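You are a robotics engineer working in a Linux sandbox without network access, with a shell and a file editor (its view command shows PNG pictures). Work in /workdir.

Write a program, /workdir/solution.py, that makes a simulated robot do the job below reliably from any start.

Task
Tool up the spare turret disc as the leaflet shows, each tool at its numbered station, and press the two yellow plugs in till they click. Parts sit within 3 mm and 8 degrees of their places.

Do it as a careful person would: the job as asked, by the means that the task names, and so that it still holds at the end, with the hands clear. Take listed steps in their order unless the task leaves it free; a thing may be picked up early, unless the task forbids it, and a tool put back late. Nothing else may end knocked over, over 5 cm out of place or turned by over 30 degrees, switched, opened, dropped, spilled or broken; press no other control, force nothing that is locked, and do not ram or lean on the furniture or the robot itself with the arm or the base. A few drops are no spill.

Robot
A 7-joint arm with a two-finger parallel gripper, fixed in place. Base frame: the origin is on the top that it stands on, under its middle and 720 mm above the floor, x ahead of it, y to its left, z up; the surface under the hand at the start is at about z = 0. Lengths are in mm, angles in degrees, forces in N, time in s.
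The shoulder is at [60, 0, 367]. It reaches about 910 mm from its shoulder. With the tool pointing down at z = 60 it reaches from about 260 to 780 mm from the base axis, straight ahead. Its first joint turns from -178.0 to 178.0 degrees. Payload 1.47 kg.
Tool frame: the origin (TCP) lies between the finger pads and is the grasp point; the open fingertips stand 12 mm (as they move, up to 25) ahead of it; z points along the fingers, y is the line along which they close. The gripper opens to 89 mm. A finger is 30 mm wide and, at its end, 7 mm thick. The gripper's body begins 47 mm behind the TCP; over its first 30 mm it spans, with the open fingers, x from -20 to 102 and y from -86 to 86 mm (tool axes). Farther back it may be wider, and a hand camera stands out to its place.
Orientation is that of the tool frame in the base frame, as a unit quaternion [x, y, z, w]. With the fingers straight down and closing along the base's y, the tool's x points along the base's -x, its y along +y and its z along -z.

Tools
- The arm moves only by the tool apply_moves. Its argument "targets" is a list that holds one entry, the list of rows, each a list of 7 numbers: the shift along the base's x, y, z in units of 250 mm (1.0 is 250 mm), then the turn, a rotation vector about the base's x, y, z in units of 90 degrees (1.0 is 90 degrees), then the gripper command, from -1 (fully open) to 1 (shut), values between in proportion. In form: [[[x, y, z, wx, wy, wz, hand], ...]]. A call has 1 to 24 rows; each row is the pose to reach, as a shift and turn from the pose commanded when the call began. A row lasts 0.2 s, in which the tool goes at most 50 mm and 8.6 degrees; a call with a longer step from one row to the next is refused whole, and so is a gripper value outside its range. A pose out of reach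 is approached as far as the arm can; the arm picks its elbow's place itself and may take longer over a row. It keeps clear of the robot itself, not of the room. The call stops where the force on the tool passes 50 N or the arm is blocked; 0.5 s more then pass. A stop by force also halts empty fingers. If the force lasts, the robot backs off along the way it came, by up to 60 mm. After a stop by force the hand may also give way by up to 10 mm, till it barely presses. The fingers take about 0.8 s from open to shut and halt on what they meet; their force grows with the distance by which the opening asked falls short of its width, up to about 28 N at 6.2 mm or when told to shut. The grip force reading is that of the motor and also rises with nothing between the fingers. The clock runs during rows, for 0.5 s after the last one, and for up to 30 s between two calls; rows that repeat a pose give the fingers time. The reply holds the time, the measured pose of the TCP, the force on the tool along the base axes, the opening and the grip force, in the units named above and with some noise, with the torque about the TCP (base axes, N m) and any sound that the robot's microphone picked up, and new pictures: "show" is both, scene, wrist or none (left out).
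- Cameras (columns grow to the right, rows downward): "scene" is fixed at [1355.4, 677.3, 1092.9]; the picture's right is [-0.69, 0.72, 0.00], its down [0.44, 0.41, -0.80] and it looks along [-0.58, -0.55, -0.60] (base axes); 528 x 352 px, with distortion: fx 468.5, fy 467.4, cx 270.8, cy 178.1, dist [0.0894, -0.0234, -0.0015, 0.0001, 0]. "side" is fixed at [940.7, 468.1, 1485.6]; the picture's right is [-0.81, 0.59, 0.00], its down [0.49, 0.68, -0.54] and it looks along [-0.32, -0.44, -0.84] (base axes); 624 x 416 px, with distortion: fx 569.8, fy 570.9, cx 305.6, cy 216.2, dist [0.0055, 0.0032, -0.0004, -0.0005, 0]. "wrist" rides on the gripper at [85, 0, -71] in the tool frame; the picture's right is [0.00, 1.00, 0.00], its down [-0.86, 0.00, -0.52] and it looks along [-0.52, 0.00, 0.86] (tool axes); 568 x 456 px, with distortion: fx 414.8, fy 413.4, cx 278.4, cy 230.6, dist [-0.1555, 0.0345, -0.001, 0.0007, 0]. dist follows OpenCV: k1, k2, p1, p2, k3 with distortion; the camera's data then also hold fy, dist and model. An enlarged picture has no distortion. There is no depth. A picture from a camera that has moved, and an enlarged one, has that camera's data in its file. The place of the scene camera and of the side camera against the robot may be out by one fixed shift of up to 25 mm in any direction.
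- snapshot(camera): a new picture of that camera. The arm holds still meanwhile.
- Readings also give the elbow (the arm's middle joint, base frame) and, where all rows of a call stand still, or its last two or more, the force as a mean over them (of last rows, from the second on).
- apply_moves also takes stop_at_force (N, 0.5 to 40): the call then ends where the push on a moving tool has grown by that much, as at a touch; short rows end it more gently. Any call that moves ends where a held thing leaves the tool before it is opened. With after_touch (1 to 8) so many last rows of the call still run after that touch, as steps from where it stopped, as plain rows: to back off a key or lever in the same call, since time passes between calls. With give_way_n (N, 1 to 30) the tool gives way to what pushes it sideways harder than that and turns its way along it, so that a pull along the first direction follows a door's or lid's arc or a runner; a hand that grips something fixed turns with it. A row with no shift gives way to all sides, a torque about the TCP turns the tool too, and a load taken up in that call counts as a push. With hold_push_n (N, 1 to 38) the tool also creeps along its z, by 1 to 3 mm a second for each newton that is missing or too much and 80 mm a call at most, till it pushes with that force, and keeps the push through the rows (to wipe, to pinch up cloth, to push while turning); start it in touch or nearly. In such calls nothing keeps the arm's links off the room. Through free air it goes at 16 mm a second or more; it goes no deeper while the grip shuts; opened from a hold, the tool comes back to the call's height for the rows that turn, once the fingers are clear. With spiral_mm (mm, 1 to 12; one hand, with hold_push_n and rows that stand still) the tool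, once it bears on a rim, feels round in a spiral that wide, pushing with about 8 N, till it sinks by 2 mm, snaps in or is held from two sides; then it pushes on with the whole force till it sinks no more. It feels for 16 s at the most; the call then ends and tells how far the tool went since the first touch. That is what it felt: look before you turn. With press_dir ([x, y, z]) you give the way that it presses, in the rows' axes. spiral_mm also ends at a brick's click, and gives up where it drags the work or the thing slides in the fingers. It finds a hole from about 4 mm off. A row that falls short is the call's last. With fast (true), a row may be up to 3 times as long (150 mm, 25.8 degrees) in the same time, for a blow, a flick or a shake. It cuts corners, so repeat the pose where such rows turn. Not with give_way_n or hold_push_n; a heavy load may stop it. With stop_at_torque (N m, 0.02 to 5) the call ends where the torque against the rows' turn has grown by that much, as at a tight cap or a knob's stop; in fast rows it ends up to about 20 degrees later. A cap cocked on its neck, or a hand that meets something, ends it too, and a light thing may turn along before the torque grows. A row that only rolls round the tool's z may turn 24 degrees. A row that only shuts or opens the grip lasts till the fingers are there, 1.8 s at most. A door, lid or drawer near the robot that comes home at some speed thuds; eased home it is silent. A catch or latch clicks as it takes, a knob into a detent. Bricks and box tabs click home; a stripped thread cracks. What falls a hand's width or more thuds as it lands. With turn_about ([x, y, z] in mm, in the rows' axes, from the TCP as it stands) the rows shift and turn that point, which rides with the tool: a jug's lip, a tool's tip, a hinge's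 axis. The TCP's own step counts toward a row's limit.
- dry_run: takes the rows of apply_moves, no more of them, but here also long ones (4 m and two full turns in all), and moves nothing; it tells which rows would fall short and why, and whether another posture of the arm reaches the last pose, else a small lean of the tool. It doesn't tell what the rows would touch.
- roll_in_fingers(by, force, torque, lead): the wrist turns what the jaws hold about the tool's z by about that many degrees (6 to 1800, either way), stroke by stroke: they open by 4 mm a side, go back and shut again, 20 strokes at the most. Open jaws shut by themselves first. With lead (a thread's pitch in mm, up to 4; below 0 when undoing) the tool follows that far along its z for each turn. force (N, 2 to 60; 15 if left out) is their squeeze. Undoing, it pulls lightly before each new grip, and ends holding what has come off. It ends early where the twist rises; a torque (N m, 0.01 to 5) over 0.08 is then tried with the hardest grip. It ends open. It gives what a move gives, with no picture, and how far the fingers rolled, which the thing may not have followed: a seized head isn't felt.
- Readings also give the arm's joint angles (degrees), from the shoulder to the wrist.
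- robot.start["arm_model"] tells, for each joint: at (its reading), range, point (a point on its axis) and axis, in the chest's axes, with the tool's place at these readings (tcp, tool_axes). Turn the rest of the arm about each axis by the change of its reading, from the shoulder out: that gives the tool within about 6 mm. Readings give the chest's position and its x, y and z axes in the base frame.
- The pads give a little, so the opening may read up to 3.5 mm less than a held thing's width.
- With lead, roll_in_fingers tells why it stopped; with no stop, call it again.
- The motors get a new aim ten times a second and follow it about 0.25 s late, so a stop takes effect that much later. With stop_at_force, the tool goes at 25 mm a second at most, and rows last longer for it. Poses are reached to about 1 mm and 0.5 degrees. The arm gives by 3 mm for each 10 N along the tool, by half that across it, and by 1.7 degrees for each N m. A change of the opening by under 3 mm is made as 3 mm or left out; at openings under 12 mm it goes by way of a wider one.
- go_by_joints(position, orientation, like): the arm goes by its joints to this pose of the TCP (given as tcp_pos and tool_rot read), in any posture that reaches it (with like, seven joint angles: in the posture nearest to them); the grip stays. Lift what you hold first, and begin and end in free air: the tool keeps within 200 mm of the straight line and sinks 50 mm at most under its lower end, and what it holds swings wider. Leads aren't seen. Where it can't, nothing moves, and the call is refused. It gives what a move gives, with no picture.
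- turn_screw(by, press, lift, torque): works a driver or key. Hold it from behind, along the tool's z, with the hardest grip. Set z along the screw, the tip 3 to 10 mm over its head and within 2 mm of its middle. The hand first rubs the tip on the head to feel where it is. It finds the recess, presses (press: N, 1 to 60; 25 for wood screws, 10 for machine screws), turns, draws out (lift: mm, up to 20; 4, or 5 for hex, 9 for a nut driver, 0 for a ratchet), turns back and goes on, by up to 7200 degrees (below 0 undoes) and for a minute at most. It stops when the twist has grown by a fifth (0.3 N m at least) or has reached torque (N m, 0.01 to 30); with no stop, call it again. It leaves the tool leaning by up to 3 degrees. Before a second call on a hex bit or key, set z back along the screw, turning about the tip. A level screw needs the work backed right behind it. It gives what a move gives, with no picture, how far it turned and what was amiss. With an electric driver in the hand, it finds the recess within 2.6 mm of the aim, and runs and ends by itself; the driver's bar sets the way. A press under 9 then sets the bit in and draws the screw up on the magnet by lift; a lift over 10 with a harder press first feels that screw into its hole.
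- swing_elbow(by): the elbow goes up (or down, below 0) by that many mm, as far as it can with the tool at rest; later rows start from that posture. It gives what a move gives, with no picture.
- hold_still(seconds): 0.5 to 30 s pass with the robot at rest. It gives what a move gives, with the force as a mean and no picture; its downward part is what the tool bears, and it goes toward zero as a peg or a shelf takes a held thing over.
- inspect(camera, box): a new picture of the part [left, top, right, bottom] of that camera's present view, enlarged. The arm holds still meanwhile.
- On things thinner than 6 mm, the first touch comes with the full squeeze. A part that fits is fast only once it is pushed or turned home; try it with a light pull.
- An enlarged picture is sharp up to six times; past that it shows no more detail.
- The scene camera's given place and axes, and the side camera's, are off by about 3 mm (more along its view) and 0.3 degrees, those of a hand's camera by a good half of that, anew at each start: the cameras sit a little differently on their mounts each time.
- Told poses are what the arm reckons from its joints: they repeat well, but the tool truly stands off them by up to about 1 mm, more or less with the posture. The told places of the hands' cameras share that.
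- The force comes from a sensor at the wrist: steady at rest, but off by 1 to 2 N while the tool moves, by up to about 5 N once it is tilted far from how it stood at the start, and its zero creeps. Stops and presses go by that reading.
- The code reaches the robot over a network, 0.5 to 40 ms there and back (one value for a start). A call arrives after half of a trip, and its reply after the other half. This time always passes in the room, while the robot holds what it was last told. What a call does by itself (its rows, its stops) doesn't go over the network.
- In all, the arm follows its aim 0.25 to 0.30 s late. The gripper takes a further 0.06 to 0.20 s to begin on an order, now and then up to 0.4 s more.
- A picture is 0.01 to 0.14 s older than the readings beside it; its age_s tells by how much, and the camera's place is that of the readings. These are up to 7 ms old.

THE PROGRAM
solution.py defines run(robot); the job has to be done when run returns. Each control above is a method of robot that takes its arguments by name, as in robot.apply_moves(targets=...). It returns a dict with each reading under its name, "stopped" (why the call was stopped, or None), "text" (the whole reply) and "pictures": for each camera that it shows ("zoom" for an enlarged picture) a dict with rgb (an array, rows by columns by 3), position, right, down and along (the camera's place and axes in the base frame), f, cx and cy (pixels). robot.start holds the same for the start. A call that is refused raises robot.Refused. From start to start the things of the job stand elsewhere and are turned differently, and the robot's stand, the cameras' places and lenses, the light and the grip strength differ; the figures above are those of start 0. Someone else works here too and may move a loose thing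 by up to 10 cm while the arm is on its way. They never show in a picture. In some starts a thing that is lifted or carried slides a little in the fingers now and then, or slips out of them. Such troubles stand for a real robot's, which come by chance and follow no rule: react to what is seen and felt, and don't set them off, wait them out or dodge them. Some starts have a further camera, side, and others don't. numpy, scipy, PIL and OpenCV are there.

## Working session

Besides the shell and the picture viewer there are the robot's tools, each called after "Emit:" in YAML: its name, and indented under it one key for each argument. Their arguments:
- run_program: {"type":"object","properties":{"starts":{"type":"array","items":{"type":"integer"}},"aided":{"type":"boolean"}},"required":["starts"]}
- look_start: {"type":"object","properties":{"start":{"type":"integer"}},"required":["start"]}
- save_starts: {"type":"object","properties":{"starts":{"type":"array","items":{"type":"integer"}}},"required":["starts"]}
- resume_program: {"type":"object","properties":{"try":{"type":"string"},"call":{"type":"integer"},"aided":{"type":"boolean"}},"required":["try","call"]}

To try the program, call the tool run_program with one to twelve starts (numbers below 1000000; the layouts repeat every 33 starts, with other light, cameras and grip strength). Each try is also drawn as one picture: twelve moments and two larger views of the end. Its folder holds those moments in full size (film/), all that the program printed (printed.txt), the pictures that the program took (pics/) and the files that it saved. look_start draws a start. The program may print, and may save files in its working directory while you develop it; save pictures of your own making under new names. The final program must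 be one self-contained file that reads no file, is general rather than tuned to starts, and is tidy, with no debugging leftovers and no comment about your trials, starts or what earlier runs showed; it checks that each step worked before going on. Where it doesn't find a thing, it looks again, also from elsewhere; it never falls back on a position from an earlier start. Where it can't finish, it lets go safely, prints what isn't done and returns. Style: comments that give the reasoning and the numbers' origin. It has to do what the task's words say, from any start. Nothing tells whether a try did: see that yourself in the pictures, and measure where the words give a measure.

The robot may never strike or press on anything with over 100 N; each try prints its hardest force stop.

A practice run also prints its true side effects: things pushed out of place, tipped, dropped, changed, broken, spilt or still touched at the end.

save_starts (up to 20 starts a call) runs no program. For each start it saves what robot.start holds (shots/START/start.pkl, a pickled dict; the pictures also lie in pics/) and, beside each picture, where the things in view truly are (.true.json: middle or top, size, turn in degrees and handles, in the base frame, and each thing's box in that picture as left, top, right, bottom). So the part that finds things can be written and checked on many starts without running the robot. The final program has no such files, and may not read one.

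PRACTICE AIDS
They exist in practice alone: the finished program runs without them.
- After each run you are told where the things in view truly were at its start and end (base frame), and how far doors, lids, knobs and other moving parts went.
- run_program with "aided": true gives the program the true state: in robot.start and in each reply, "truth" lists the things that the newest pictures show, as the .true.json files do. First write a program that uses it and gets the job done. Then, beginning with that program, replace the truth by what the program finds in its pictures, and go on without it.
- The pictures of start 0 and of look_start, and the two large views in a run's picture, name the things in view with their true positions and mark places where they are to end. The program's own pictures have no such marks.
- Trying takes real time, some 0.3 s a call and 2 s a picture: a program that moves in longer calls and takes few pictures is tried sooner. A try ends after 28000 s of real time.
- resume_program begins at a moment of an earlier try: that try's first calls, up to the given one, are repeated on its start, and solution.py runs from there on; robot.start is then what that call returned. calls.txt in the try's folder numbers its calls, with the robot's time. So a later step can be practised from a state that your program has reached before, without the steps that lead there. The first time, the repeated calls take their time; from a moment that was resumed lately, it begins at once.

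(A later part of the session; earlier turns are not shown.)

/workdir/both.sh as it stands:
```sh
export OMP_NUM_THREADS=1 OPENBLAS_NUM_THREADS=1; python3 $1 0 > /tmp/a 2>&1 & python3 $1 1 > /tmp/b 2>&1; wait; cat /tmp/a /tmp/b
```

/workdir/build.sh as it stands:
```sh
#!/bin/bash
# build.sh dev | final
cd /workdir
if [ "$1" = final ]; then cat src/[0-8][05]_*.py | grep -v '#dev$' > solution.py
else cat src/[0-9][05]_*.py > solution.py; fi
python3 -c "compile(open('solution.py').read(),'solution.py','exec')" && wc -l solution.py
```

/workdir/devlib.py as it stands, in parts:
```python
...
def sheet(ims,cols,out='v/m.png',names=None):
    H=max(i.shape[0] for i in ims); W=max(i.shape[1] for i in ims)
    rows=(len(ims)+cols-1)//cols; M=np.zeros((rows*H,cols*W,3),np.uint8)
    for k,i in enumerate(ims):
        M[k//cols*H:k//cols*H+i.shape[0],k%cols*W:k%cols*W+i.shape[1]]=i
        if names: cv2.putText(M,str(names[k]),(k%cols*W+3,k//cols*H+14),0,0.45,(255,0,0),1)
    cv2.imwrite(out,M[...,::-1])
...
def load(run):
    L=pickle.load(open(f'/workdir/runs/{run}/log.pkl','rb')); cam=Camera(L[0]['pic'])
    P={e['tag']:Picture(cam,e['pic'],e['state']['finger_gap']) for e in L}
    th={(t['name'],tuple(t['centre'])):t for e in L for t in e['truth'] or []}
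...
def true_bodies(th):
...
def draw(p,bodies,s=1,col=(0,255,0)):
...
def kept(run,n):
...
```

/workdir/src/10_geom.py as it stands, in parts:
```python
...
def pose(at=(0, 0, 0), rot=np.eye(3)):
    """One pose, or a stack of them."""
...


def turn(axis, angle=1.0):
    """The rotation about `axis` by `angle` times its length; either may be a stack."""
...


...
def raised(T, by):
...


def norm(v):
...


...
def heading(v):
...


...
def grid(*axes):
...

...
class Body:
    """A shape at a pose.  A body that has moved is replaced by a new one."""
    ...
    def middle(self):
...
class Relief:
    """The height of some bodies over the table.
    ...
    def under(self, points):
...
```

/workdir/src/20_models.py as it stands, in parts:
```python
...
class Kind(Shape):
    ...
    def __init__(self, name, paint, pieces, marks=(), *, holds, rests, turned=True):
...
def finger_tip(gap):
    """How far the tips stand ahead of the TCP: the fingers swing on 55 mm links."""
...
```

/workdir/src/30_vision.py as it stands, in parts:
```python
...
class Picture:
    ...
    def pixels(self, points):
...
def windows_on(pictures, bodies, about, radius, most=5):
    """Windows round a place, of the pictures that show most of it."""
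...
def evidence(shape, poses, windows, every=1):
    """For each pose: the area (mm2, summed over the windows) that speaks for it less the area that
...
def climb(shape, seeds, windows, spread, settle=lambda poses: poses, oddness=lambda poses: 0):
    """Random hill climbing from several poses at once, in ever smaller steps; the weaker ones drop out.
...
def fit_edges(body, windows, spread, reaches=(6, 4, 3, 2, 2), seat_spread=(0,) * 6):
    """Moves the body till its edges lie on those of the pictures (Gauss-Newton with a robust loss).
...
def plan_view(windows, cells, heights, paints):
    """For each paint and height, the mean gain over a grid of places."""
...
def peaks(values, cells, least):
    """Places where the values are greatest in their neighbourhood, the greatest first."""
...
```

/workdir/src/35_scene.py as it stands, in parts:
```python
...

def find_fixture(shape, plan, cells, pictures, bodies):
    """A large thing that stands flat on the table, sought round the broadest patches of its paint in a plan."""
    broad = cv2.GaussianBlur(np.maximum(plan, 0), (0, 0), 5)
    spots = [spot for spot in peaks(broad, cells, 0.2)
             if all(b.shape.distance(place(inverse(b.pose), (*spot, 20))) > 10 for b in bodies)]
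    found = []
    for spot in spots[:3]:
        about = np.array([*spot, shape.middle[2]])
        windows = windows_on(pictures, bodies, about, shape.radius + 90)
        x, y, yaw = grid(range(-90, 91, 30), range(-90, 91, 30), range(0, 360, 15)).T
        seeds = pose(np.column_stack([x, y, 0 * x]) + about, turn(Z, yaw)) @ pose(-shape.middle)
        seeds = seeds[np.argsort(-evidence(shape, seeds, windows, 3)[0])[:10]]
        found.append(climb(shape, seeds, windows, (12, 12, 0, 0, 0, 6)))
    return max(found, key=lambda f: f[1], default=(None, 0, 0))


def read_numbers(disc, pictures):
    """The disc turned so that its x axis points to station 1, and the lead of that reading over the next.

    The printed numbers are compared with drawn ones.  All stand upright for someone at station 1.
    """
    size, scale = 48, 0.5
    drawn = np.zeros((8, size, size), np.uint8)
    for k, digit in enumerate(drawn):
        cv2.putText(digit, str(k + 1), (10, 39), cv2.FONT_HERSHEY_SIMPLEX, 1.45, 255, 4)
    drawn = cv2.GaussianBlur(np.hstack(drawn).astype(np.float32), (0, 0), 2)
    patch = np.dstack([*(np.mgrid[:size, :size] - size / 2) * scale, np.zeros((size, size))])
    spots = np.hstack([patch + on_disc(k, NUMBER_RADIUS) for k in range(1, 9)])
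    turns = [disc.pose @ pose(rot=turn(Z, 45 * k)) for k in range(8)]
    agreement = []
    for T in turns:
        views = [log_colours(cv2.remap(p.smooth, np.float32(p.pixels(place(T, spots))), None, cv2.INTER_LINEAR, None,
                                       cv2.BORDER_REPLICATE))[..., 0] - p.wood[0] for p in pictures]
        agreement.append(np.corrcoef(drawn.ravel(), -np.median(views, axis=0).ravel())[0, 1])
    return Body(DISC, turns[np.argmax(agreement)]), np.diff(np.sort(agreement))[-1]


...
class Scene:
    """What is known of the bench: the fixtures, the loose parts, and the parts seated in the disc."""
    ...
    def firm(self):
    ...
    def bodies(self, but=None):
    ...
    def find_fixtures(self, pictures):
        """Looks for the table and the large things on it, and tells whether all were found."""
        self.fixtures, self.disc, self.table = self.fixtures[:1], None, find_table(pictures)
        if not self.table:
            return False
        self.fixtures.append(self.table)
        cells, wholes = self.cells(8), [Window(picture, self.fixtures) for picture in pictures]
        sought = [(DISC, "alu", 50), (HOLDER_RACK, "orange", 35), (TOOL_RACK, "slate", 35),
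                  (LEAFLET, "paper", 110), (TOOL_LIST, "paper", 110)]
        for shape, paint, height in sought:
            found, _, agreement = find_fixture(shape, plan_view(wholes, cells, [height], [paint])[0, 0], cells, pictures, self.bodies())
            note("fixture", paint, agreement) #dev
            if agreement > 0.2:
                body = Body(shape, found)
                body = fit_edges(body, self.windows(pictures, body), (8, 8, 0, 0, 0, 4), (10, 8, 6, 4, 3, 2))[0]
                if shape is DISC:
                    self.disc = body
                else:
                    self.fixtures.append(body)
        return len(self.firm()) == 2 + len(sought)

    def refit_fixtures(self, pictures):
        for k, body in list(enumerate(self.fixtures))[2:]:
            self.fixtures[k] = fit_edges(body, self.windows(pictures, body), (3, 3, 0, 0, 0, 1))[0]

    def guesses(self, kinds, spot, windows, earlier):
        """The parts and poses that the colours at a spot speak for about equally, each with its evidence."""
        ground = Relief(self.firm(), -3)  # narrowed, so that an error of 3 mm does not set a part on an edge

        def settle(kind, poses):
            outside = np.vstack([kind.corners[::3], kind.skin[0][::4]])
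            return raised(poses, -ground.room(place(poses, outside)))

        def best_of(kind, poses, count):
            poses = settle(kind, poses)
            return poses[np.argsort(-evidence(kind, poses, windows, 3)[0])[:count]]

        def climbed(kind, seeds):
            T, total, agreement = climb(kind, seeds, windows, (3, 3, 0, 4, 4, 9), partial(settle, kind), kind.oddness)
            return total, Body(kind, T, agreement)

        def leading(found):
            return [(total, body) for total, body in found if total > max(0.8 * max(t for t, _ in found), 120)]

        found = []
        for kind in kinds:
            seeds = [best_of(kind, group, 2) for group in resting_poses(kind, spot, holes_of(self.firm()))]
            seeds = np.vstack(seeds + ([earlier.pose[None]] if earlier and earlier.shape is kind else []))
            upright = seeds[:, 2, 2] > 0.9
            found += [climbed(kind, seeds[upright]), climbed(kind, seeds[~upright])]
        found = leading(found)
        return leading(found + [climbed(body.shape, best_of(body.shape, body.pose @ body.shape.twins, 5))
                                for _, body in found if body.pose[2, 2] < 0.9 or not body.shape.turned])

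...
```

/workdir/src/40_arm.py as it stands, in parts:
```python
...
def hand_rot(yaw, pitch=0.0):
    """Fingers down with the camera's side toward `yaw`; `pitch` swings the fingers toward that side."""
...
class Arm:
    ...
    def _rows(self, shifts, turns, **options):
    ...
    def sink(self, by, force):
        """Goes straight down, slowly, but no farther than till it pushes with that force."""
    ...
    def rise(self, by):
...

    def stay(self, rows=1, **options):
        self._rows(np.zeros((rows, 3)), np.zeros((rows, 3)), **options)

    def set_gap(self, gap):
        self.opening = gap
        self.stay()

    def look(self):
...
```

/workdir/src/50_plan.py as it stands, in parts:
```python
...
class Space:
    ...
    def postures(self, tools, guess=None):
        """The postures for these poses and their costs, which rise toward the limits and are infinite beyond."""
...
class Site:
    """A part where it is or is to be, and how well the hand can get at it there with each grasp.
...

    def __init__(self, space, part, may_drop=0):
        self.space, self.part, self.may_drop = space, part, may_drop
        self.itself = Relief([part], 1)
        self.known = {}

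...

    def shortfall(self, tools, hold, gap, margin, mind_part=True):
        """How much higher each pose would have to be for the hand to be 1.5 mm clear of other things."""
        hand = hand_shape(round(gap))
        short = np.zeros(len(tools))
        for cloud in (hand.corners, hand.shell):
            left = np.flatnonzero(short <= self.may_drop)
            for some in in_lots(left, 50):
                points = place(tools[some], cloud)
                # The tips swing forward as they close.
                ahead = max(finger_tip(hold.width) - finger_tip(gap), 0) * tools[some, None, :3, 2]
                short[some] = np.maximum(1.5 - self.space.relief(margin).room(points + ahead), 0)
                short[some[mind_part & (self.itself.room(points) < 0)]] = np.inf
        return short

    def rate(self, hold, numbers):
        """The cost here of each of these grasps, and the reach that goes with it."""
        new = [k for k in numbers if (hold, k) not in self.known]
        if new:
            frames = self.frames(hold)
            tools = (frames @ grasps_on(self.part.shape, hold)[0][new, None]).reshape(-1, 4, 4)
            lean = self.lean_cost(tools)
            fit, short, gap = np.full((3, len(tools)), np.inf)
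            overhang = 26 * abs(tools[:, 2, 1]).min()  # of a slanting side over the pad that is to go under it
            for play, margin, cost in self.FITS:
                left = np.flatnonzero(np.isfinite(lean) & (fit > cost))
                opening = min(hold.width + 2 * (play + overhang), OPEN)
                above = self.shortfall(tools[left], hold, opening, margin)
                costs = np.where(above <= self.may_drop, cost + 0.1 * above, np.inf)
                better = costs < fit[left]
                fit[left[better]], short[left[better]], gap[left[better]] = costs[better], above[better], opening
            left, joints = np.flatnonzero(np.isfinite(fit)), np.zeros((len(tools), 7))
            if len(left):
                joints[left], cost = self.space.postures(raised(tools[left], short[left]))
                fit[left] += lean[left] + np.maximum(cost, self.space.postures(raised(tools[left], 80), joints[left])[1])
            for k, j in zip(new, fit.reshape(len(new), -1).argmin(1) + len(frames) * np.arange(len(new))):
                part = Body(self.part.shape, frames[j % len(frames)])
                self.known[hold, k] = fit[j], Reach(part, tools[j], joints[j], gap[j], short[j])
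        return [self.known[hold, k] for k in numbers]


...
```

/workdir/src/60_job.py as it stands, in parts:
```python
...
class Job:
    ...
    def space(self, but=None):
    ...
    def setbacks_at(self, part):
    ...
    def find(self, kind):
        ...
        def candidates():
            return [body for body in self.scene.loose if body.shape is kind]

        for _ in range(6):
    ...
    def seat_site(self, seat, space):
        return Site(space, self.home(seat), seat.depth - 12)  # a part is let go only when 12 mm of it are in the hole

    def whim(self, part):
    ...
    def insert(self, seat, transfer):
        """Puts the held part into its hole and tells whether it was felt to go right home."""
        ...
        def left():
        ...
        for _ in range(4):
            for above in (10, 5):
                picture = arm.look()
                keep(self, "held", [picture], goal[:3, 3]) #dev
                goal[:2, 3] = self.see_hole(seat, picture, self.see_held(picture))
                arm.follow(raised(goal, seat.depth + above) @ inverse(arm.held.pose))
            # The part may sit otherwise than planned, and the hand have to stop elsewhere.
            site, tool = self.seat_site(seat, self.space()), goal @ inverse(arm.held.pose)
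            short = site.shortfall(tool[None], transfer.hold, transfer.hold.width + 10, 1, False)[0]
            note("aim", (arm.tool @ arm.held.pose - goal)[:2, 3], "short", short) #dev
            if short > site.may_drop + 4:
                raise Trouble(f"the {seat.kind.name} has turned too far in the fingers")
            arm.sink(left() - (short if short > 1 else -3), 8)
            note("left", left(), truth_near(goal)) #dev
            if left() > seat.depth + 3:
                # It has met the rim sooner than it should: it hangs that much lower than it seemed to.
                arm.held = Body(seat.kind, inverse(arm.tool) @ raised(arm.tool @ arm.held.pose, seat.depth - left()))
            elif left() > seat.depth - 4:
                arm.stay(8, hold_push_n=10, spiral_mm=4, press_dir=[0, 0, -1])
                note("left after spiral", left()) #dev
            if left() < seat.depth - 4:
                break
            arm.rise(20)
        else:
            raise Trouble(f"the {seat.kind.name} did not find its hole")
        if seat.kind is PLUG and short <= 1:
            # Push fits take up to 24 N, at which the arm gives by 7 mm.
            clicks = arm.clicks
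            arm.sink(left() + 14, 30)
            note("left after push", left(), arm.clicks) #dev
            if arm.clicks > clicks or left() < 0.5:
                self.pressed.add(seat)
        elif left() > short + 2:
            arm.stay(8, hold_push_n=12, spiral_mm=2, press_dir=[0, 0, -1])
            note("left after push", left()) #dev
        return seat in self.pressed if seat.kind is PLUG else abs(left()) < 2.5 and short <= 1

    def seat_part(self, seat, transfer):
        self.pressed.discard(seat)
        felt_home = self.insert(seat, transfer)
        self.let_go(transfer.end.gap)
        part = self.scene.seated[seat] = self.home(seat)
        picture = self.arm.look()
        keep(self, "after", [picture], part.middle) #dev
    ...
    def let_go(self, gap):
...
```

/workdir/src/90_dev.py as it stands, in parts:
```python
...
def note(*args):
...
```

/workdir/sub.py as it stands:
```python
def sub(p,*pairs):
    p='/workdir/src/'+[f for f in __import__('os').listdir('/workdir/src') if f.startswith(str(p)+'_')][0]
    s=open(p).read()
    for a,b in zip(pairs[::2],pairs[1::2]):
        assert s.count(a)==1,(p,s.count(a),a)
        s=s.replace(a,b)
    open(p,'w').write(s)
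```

View /workdir/v/m.png

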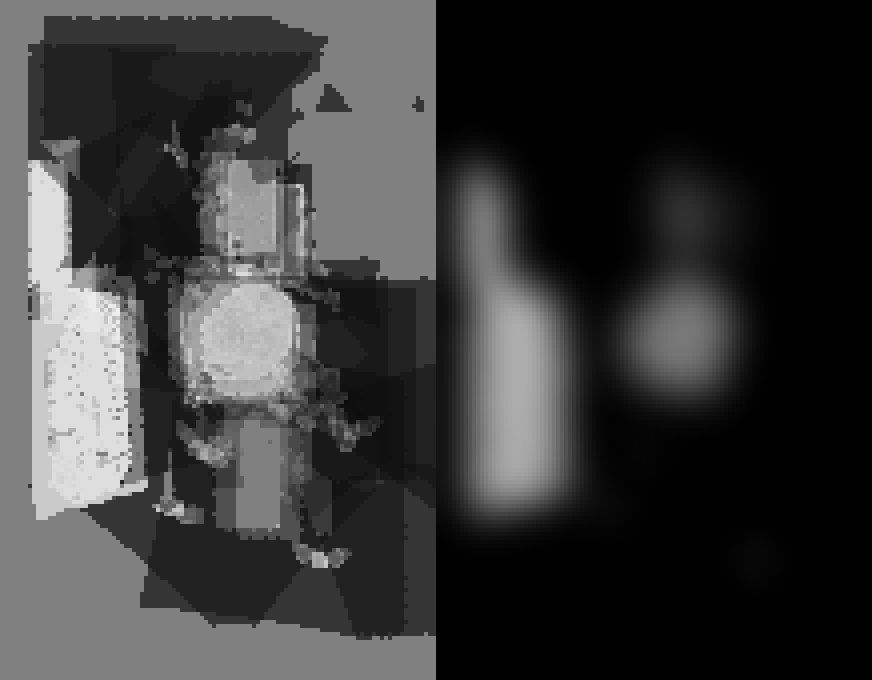

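```bash
cd /workdir; cat > e2.py <<'E'
from sub import sub
s=open('src/35_scene.py').read()
a=s.index('def find_fixture('); b=s.index('def read_numbers(')
s=s[:a]+'''def find_fixture(shape, plan, cells, pictures, bodies):
    """A large thing that stands flat on the table, sought round the broadest patches of its paint in a plan.

    Returns it, or None, and the share of its edges that match.
    """
    unexplained = np.maximum(plan, 0) * (Relief(bodies, 12).under(cells) < 1)
    x, y, yaw = grid(range(-90, 91, 30), range(-90, 91, 30), range(0, 360, 15)).T
    shifts = pose(np.column_stack([x, y, 0 * x]), turn(Z, yaw)) @ pose(-shape.middle)
    found = [(0, None, 0)]
    for spot in peaks(cv2.GaussianBlur(unexplained, (0, 0), 5), cells, 0.15)[:3]:
        about = np.array([*spot, shape.middle[2]])
        for _ in range(3):  # a patch may be broadest at one end, so the search moves on with what it finds
            windows, seeds = windows_on(pictures, bodies, about, shape.radius + 90), pose(about) @ shifts
            seeds = seeds[np.argsort(-evidence(shape, seeds, windows, 3)[0])[:10]]
            T, total, agreement = climb(shape, seeds, windows, (12, 12, 0, 0, 0, 6))
            if agreement < 0.2:
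                break
            body, matched, _ = fit_edges(Body(shape, T), windows, (8, 8, 0, 0, 0, 4), (14, 10, 8, 6, 4, 3, 2))
            found.append((total * matched, body, matched))
            if norm(body.middle - about) < 40:
                break
            about = body.middle
    return max(found, key=lambda f: f[0])[1:]


'''+s[b:]
a=s.index('        for shape, paint, height in sought:'); b=s.index('    def refit_fixtures')
s=s[:a]+'''        sure = True
        for shape, paint, height in sought:
            plan = plan_view(wholes, cells, [height], [paint])[0, 0]
            body, matched = find_fixture(shape, plan, cells, pictures, self.bodies())
            note("fixture", paint, matched, body and body.pose[:2, 3], body and heading(body.pose[:3, 0])) #dev
            sure &= matched > 0.35  # a right fit matches about half of the edges, a wrong one a quarter
            if shape is DISC:
                self.disc = body
            elif body:
                self.fixtures.append(body)
        return sure

'''+s[b:]
open('src/35_scene.py','w').write(s)
sub(35,'''Relief(self.firm(), -3)  # narrowed, so that an error of 3 mm does not set a part on an edge''','''Relief(self.firm(), -5)  # narrowed, so that a small error does not set a part on a hole's rim''')
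E
python3 e2.py; cat > t15.py <<'E'
from devlib import *
import devlib
half=int(sys.argv[1])
runs=sorted(glob.glob('runs/011_start*'))+['runs/015_start%d'%k for k in (1,5,13,14)]
for r in runs[half::2]:
    r=r[5:]
    if r.startswith('011'): cam,P,th=load(r); pics=[p for k,p in P.items() if not k.startswith('cal')]
    else: sc0,pics,d=kept(r,1); pics=pics[:12]; pics[0].camera.seat=np.eye(4)
    out=[]; devlib.note=lambda *a: out.append(' '.join(map(fmt,a[2:])))
    sc=Scene(); t0=time.process_time(); ok=sc.find_fixtures(pics)
    print(r,ok,' | '.join(out),'%.0fs'%(time.process_time()-t0),flush=True)
E
bash both.sh t15.py
```

```text
011_start0 False 0.54 [299.4 -280.4] 0.12 | 0.50 [585.0 -251.9] 179.48 | 0.54 [34.2 -250.7] -0.04 | 0.66 [455.6 -564.1] 3.74 | 0.35 [72.1 -645.7] -1.65 2s
011_start14 True 0.69 [376.0 49.3] 134.80 | 0.84 [557.0 271.8] 44.79 | 0.70 [167.4 -117.2] 45.04 | 0.43 [752.1 45.2] 36.51 | 0.36 [474.2 -371.9] 46.25 2s
011_start2 False 0.62 [250.3 -281.4] 179.93 | 0.53 [536.7 -251.5] -179.98 | 0.59 [-15.6 -250.9] -0.28 | 0.56 [419.3 -508.4] 5.39 | 0.30 [18.4 -643.6] -2.61 1s
011_start25 False 0.65 [410.5 84.7] 134.81 | 0.74 [591.3 307.2] 44.84 | 0.81 [201.5 -81.3] 45.01 | 0.51 [705.2 17.2] 46.76 | 0.32 [508.2 -335.0] 46.33 2s
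011_start3 False 0.55 [199.7 -279.4] 90.06 | 0.54 [483.7 -249.2] -0.06 | 0.65 [-65.0 -249.7] 0.11 | 0.81 [382.9 -494.4] 11.08 | 0.27 [-28.3 -639.8] 3.64 2s
011_start5 False 0.54 [408.6 83.3] 45.16 | 0.45 [588.4 306.6] 45.33 | 0.52 [199.3 -81.6] 45.17 | 0.75 [710.1 36.8] 47.45 | 0.27 [504.3 -330.0] 48.18 2s
015_start1 True 0.49 [303.4 -231.0] 89.98 | 0.69 [589.5 -199.3] 0.11 | 0.44 [37.9 -203.3] 0.05 | 0.68 [419.2 -518.9] -1.28 | 0.47 [75.8 -591.9] 0.22 2s
015_start13 True 0.52 [298.4 -277.4] 0.14 | 0.68 [582.8 -247.9] 179.98 | 0.63 [35.9 -247.6] 0.13 | 0.54 [414.1 -503.6] 3.72 | 0.37 [89.4 -634.1] 0.26 2s
011_start13 True 0.52 [298.8 -277.3] 0.11 | 0.64 [582.7 -248.1] 179.95 | 0.57 [35.9 -247.6] 0.16 | 0.55 [413.4 -505.2] 4.06 | 0.42 [75.9 -634.3] 0.29 2s
011_start15 True 0.61 [378.0 -20.8] 135.00 | 0.66 [558.6 203.7] 45.21 | 0.41 [167.2 -189.2] 44.85 | 0.63 [630.0 -50.4] 43.54 | 0.37 [475.9 -441.6] 45.50 2s
011_start21 False 0.66 [250.0 -228.7] 89.89 | 0.75 [534.6 -199.4] -0.12 | 0.70 [-14.5 -199.5] -0.07 | 0.72 [461.0 -482.9] 13.13 | 0.29 [21.1 -591.1] 2.95 2s
011_start27 True 0.61 [350.5 -279.6] -0.04 | 0.59 [635.0 -249.9] -0.30 | 0.64 [86.0 -250.4] -0.06 | 0.66 [493.8 -535.1] 10.84 | 0.35 [122.0 -637.1] 0.50 2s
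011_start4 False 0.53 [199.0 -281.0] -0.11 | 0.62 [484.3 -251.8] -0.10 | 0.72 [-66.2 -250.1] -0.07 | 0.61 [372.1 -504.7] -3.62 | 0.26 [-30.6 -637.8] -2.22 2s
011_start51 True 0.59 [301.9 -231.8] -0.14 | 0.72 [587.5 -201.6] -0.05 | 0.51 [35.9 -202.4] -0.10 | 0.51 [409.9 -426.2] -4.98 | 0.36 [66.6 -597.6] -1.21 2s
015_start5 True 0.45 [408.0 83.5] 45.19 | 0.42 [588.6 306.8] 45.32 | 0.51 [198.7 -80.9] 45.11 | 0.75 [710.2 36.7] 47.47 | 0.52 [509.9 -336.3] 45.10 2s
015_start14 True 0.66 [376.1 49.4] 134.84 | 0.71 [556.4 272.4] 44.98 | 0.73 [167.7 -117.1] 45.05 | 0.58 [751.6 47.2] 36.08 | 0.43 [473.7 -371.5] 44.97 2s
```

```bash
cd /workdir; cat > t13.py <<'E'
from devlib import *
ims=[]
for r in ['011_start3','011_start5']:
    cam,P,th=load(r); pics=[p for k,p in P.items() if not k.startswith('cal')]
    B=true_bodies(th); b=[b for b in B if b.shape is TOOL_LIST][0]; print(b.pose[:2,3])
    ims+=[draw(p,[b]) for p in sorted(pics,key=lambda p:norm(p.pixels(b.middle)-[284,200]))[:3]]
sheet(ims,3)
E
python3 t13.py
```

```text
[ -30. -650.]
[ 508.73863607 -339.03510063]
```

View /workdir/v/m.png

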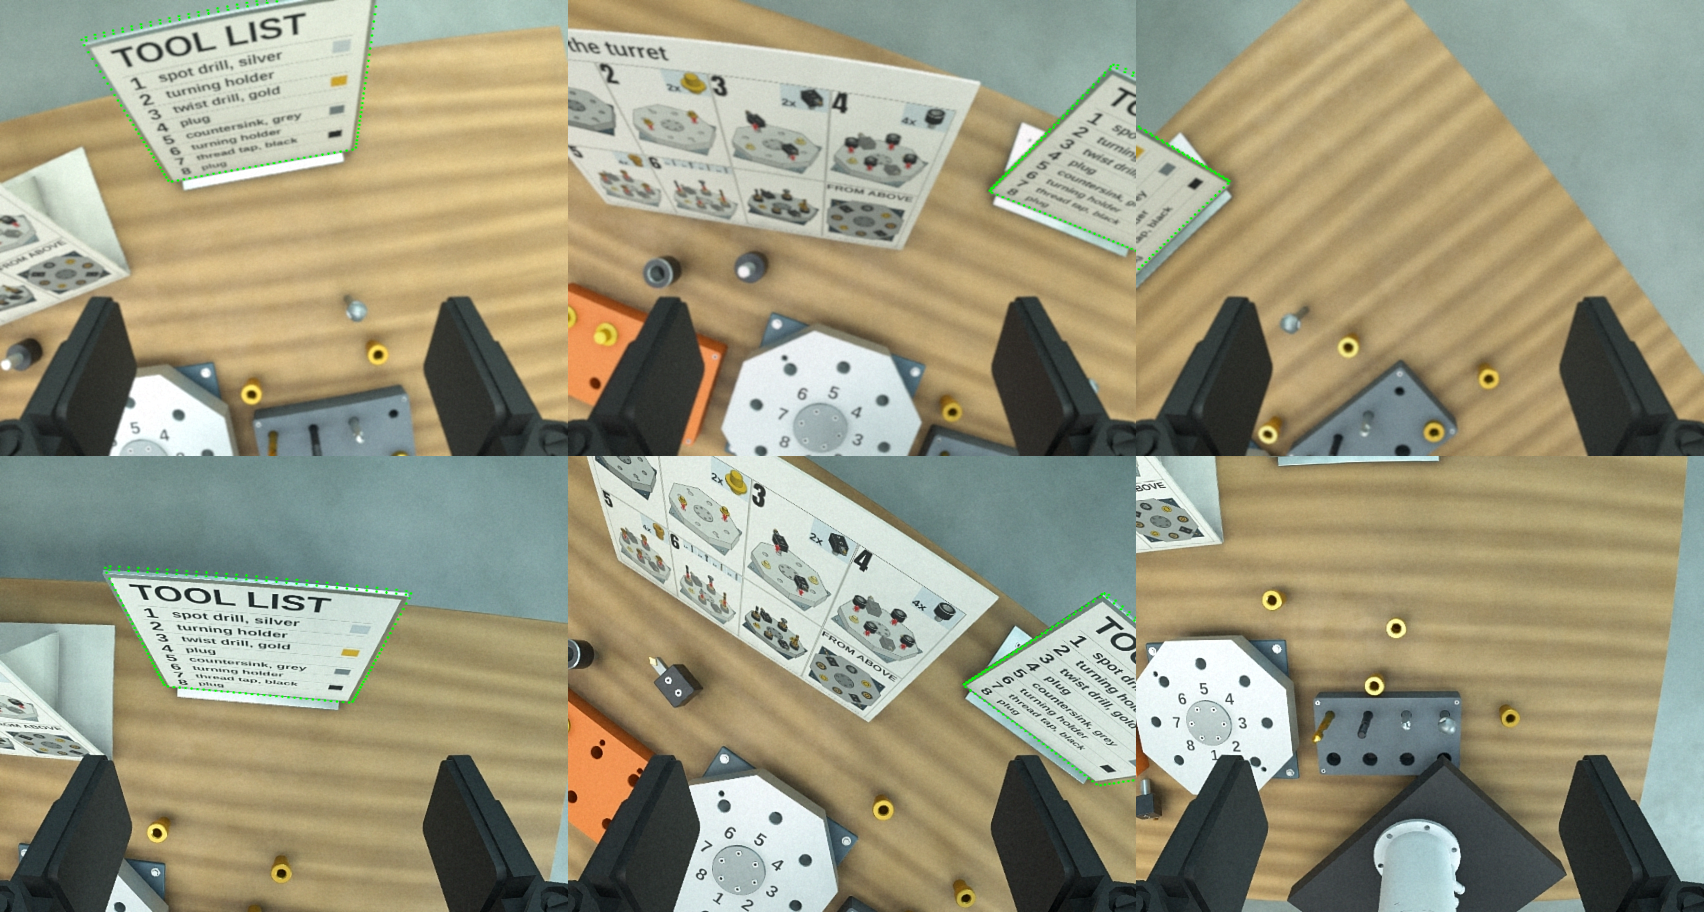

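```bash
cd /workdir; python3 - <<'E'
from sub import sub
sub(35,'''sure &= matched > 0.35  # a right fit matches about half of the edges, a wrong one a quarter''','''sure &= matched > 0.25  # a right fit matches about half of the edges''')
E
awk '$1>=125 && $1<=127' runs/015_start13/moves.txt | cut -c1-200; cat > solution.py <<'E'
import numpy as np
def run(robot):
    def go(rows, **k):
        r = robot.apply_moves(targets=[rows], **k)
        skip=('chest','elbow','joint','grasp','mean','finger')
        print(k.get('hold_push_n'), ' | '.join(l for l in r['text'].split('\n') if not l.startswith(skip))[:420])
        return r
    print(robot.start['tcp_pos'],robot.start['tool_rot'],robot.start['wrist_force'])
    rows=[[0,0,0,0,0,a/90,1] for a in (1.5,3,1.5,0,-1.5,-3,-1.5,0,0,0)]
    go(rows, hold_push_n=8, give_way_n=2, press_dir=[0,0,-1], turn_about=[1,0,0])
    go(rows, hold_push_n=8, give_way_n=2, press_dir=[0,0,-1], turn_about=[1,0,0])
    go([[0,0,0,0,0,0,-0.2]])
    go([[0,0,0.1,0,0,0,-0.2],[0,0,0.2,0,0,0,-0.2]])
E
```

```text
125  267.5 2 [-0.2 0.2 -5.8] [0.0 0.1 -0.3]  -> [236.5, -217.5, 112.5] [0.0, 0.4, -4.8] 36.0 [-20 -5 -33 166 -8 20 0]
126  269.9 1 [0.0 0.0 -37.9] [-0.0 -0.0 0.0] {'stop_at_force': 8} -> [236.4, -216.5, 82.5] [-0.2, 0.3, -5.0] 36.0 [-18 5 -29 165 12 12 -14] stopped in row 1: the force on the tool changed by as much a
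127  288.1 8 [0.0 0.0 0.0] [0.0 0.0 0.0] {'hold_push_n': 12, 'spiral_mm': 2, 'press_dir': [0, 0, -1]} -> [236.1, -215.8, 75.4] [0.4, -2.6, -1.4] 36.0 [-19 7 -26 166 18 9 -19] the tool went since the f
```

Emit:
resume_program:
  try: "015_start13"
  call: 126

```text
start 13: the program ran to its end; ended at 278 s after 4 calls; force stops 0; side effects: none; picture: runs/022_start13/film.png
truly, at the start (base frame, mm): round tool holder middle [430.0, -172.0, 20.0], turned 144.0 degrees; brass reducing sleeve middle [-44.0, -327.0, 19.0], turned -18.0 degrees; round tool holder middle [411.0, -378.0, 40.0], turned -111.0 degrees; brass reducing sleeve middle [-130.0, -243.0, 19.0], turned 28.0 degrees; twist drill middle [119.0, -286.0, 66.0], turned 180.0 degrees; round tool holder middle [498.0, -67.0, 32.0], turned -97.0 degrees; brass reducing sleeve middle [29.0, -325.0, 20.0], turned 79.0 degrees; countersink middle [-82.0, -410.0, 44.0], turned -4.0 degrees; round tool holder middle [760.0, -131.0, 32.0], turned -23.0 degrees; brass reducing sleeve middle [165.0, -443.0, 19.0], turned 126.0 degrees; thread tap middle [63.0, -286.0, 56.0], turned 180.0 degrees; square turning holder middle [656.0, -437.0, 33.0], turned -94.0 degrees; square turning holder middle [535.0, -358.0, 33.0], turned 57.0 degrees; yellow blanking plug middle [618.0, -290.0, 39.0], turned 180.0 degrees; yellow blanking plug middle [684.0, -290.0, 39.0], turned 180.0 degrees; leaflet middle [421.0, -604.0, 133.0], turned -176.0 degrees
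truly, at the end (base frame, mm): round tool holder middle [430.0, -172.0, 20.0], turned 144.0 degrees; brass reducing sleeve middle [-44.0, -327.0, 19.0], turned -18.0 degrees; round tool holder middle [411.0, -378.0, 40.0], turned -111.0 degrees; brass reducing sleeve middle [-130.0, -243.0, 19.0], turned 28.0 degrees; twist drill middle [119.0, -286.0, 66.0], turned 180.0 degrees; round tool holder middle [498.0, -67.0, 32.0], turned -97.0 degrees; brass reducing sleeve middle [29.0, -325.0, 20.0], turned 79.0 degrees; countersink middle [-82.0, -410.0, 44.0], turned -4.0 degrees; round tool holder middle [760.0, -131.0, 32.0], turned -23.0 degrees; brass reducing sleeve middle [165.0, -443.0, 19.0], turned 126.0 degrees; thread tap middle [63.0, -286.0, 56.0], turned 180.0 degrees; square turning holder middle [636.0, -362.0, 18.0], turned -90.0 degrees; square turning holder middle [226.0, -206.0, 53.0], turned 135.0 degrees; yellow blanking plug middle [236.0, -344.0, 53.0], turned 144.0 degrees; yellow blanking plug middle [364.0, -217.0, 53.0], turned -180.0 degrees; leaflet middle [421.0, -604.0, 133.0], turned -176.0 degrees
[236.3, -216.7, 82.4] [0.923, -0.384, -0.015, -0.006] [-0.2, 0.3, -5.0]
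8 time: 272.4 | tcp_pos: [235.6, -216.0, 76.6] | tool_rot: [0.923, -0.384, -0.007, -0.003] | wrist_force: [-1.3, 1.9, 10.6] | moment: [-0.2, -0.22, -0.02]
8 time: 275.0 | tcp_pos: [235.5, -215.7, 76.5] | tool_rot: [0.923, -0.384, -0.009, -0.002] | wrist_force: [3.2, -2.2, -2.9] | moment: [-0.1, -0.09, 0.0]
None time: 276.6 | tcp_pos: [235.4, -215.6, 76.5] | tool_rot: [0.923, -0.384, -0.008, -0.001] | wrist_force: [-0.2, 0.3, -0.4] | moment: [-0.05, -0.02, 0.0]
None time: 277.5 | tcp_pos: [234.6, -214.9, 124.7] | tool_rot: [0.923, -0.383, -0.012, -0.006] | wrist_force: [0.1, -0.2, -0.1] | moment: [0.02, 0.0, 0.0]
```

```bash
cd /workdir; cat > e3.py <<'E'
from sub import sub
sub(40,'''    def stay(self, rows=1, **options):
        self._rows(np.zeros((rows, 3)), np.zeros((rows, 3)), **options)

    def set_gap(self, gap):
        self.opening = gap
        self.stay()
''','''    def push(self, force, twists=(0,) * 8, **options):
        """Pushes straight down with that force, twisting row by row to these angles."""
        turns = np.outer(twists, Z)
        self._rows(0 * turns, turns, hold_push_n=force, press_dir=[0, 0, -1], **options)

    def set_gap(self, gap):
        self.opening = gap
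        self._rows(np.zeros((1, 3)), np.zeros((1, 3)))
''')
sub(50,'''    def __init__(self, space, part, may_drop=0):
        self.space, self.part, self.may_drop = space, part, may_drop
''','''    def __init__(self, space, part, may_drop=0, headroom=1.5):
        self.space, self.part, self.may_drop, self.headroom = space, part, may_drop, headroom
''','''    def shortfall(self, tools, hold, gap, margin, mind_part=True):
        """How much higher each pose would have to be for the hand to be 1.5 mm clear of other things."""''',
'''    def shortfall(self, tools, width, gap, margin, mind_part=True):
        """How much higher each pose would have to be for the hand to keep its headroom over other things."""''',
'''max(finger_tip(hold.width) - finger_tip(gap), 0)''','''max(finger_tip(width) - finger_tip(gap), 0)''',
'''np.maximum(1.5 - self.space.relief(margin)''','''np.maximum(self.headroom - self.space.relief(margin)''',
'''self.shortfall(tools[left], hold, opening, margin)''','''self.shortfall(tools[left], hold.width, opening, margin)''')
sub(60,'''        return Site(space, self.home(seat), seat.depth - 12)  # a part is let go only when 12 mm of it are in the hole
''','''        """A part is let go only when 12 mm of it are in the hole.  The hand then springs by up to 2 mm."""
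        return Site(space, self.home(seat), seat.depth - 12, headroom=3.5)
''','''site.shortfall(tool[None], transfer.hold, transfer''','''site.shortfall(tool[None], transfer.hold.width, transfer''',
'''arm.stay(8, hold_push_n=10, spiral_mm=4, press_dir=[0, 0, -1])''','''arm.push(10, spiral_mm=4)''',
'''        if seat.kind is PLUG and short <= 1:
            # Push fits take up to 24 N, at which the arm gives by 7 mm.
            clicks = arm.clicks
            arm.sink(left() + 14, 30)
            note("left after push", left(), arm.clicks) #dev
            if arm.clicks > clicks or left() < 0.5:
                self.pressed.add(seat)
        elif left() > short + 2:
            arm.stay(8, hold_push_n=12, spiral_mm=2, press_dir=[0, 0, -1])
            note("left after push", left()) #dev
        return seat in self.pressed if seat.kind is PLUG else abs(left()) < 2.5 and short <= 1

    def seat_part(self, seat, transfer):
        self.pressed.discard(seat)
        felt_home = self.insert(seat, transfer)
        self.let_go(transfer.end.gap)
        part = self.scene.seated[seat] = self.home(seat)
''','''        # Twisting frees a part that sticks, and lets a square holder's pin find its hole.
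        for swing_by in (3, 6):
            if seat.kind is not PLUG and left() > short + 2:
                arm.push(8, swing_by * np.array([0.5, 1, 0.5, 0, -0.5, -1, -0.5, 0, 0, 0]), give_way_n=2,
                         turn_about=((goal - arm.tool)[:3, 3] * [1, 1, 0]).tolist())
                note("left after twist", left()) #dev
        return abs(left()) < 2.5 and short <= 1

    def press(self, seat):
        """Presses a plug that stands in its hole, and tells whether it is home.

        Shut fingertips on its flat top right it if it is cocked, as long as the hand gives way sideways.
        """
        arm, plug = self.arm, self.scene.seated[seat]
        site, top = Site(self.space(but=plug), plug), seat.foot + PLUG.length + finger_tip(0)
        tools = pose((*plug.middle[:2], top), hand_rot(np.arange(0, 360, 15)))
        joints, cost = site.space.postures(tools)
        cost += abs(joints - arm.joints).max(1) / 100 + 10 * site.shortfall(tools, 0, 0, 5, False)
        if cost.min() > 10:
            return False
        arm.opening, clicks = 0, arm.clicks
        self.go(raised(tools[cost.argmin()], 20), joints[cost.argmin()])
        arm.sink(24, 4)
        for _ in range(3 if arm.stopped else 0):
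            arm.push(28, give_way_n=2)  # push fits take up to 24 N
            note("pressed", arm.tool[2, 3] - top, arm.clicks - clicks) #dev
            if arm.tool[2, 3] < top + 1.5:
                break
        # It stands 5 mm proud till it clicks.
        home = abs(arm.tool[2, 3] - top) < (2.5 if arm.clicks > clicks else 1.5)
        arm.rise(50)
        arm.set_gap(40)
        return home

    def seat_part(self, seat, transfer):
        self.pressed.discard(seat)
        felt_home = self.insert(seat, transfer)
        self.let_go(transfer.end.gap)
        part = self.scene.seated[seat] = self.home(seat)
        if seat.kind is PLUG:
            felt_home = self.press(seat)
            self.pressed |= {seat} if felt_home else set()
''',
'''            return [body for body in self.scene.loose if body.shape is kind]
''','''            return [body for body in self.scene.loose if body.shape is kind and self.setbacks_at(body) < 5]
''')
E
python3 e3.py && ./build.sh dev
```

```text
1999 solution.py
```

```bash
cd /workdir; grep -h "end:" runs/015_start*/log.txt; free -m; cat /sys/fs/cgroup/memory.max 2>/dev/null; nproc
```

```text
401  762.5 end: real 1542.05 cpu 181.13 MB 582
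504 1033.6 end: real 1732.59 cpu 237.23 MB 1609
473  973.8 end: real 1739.81 cpu 246.78 MB 527
542 1141.5 end: real 1971.30 cpu 280.68 MB 1481
               total        used        free      shared  buff/cache   available
Mem:            3984         331        3697          13         158        3652
Swap:              0           0           0
2
```

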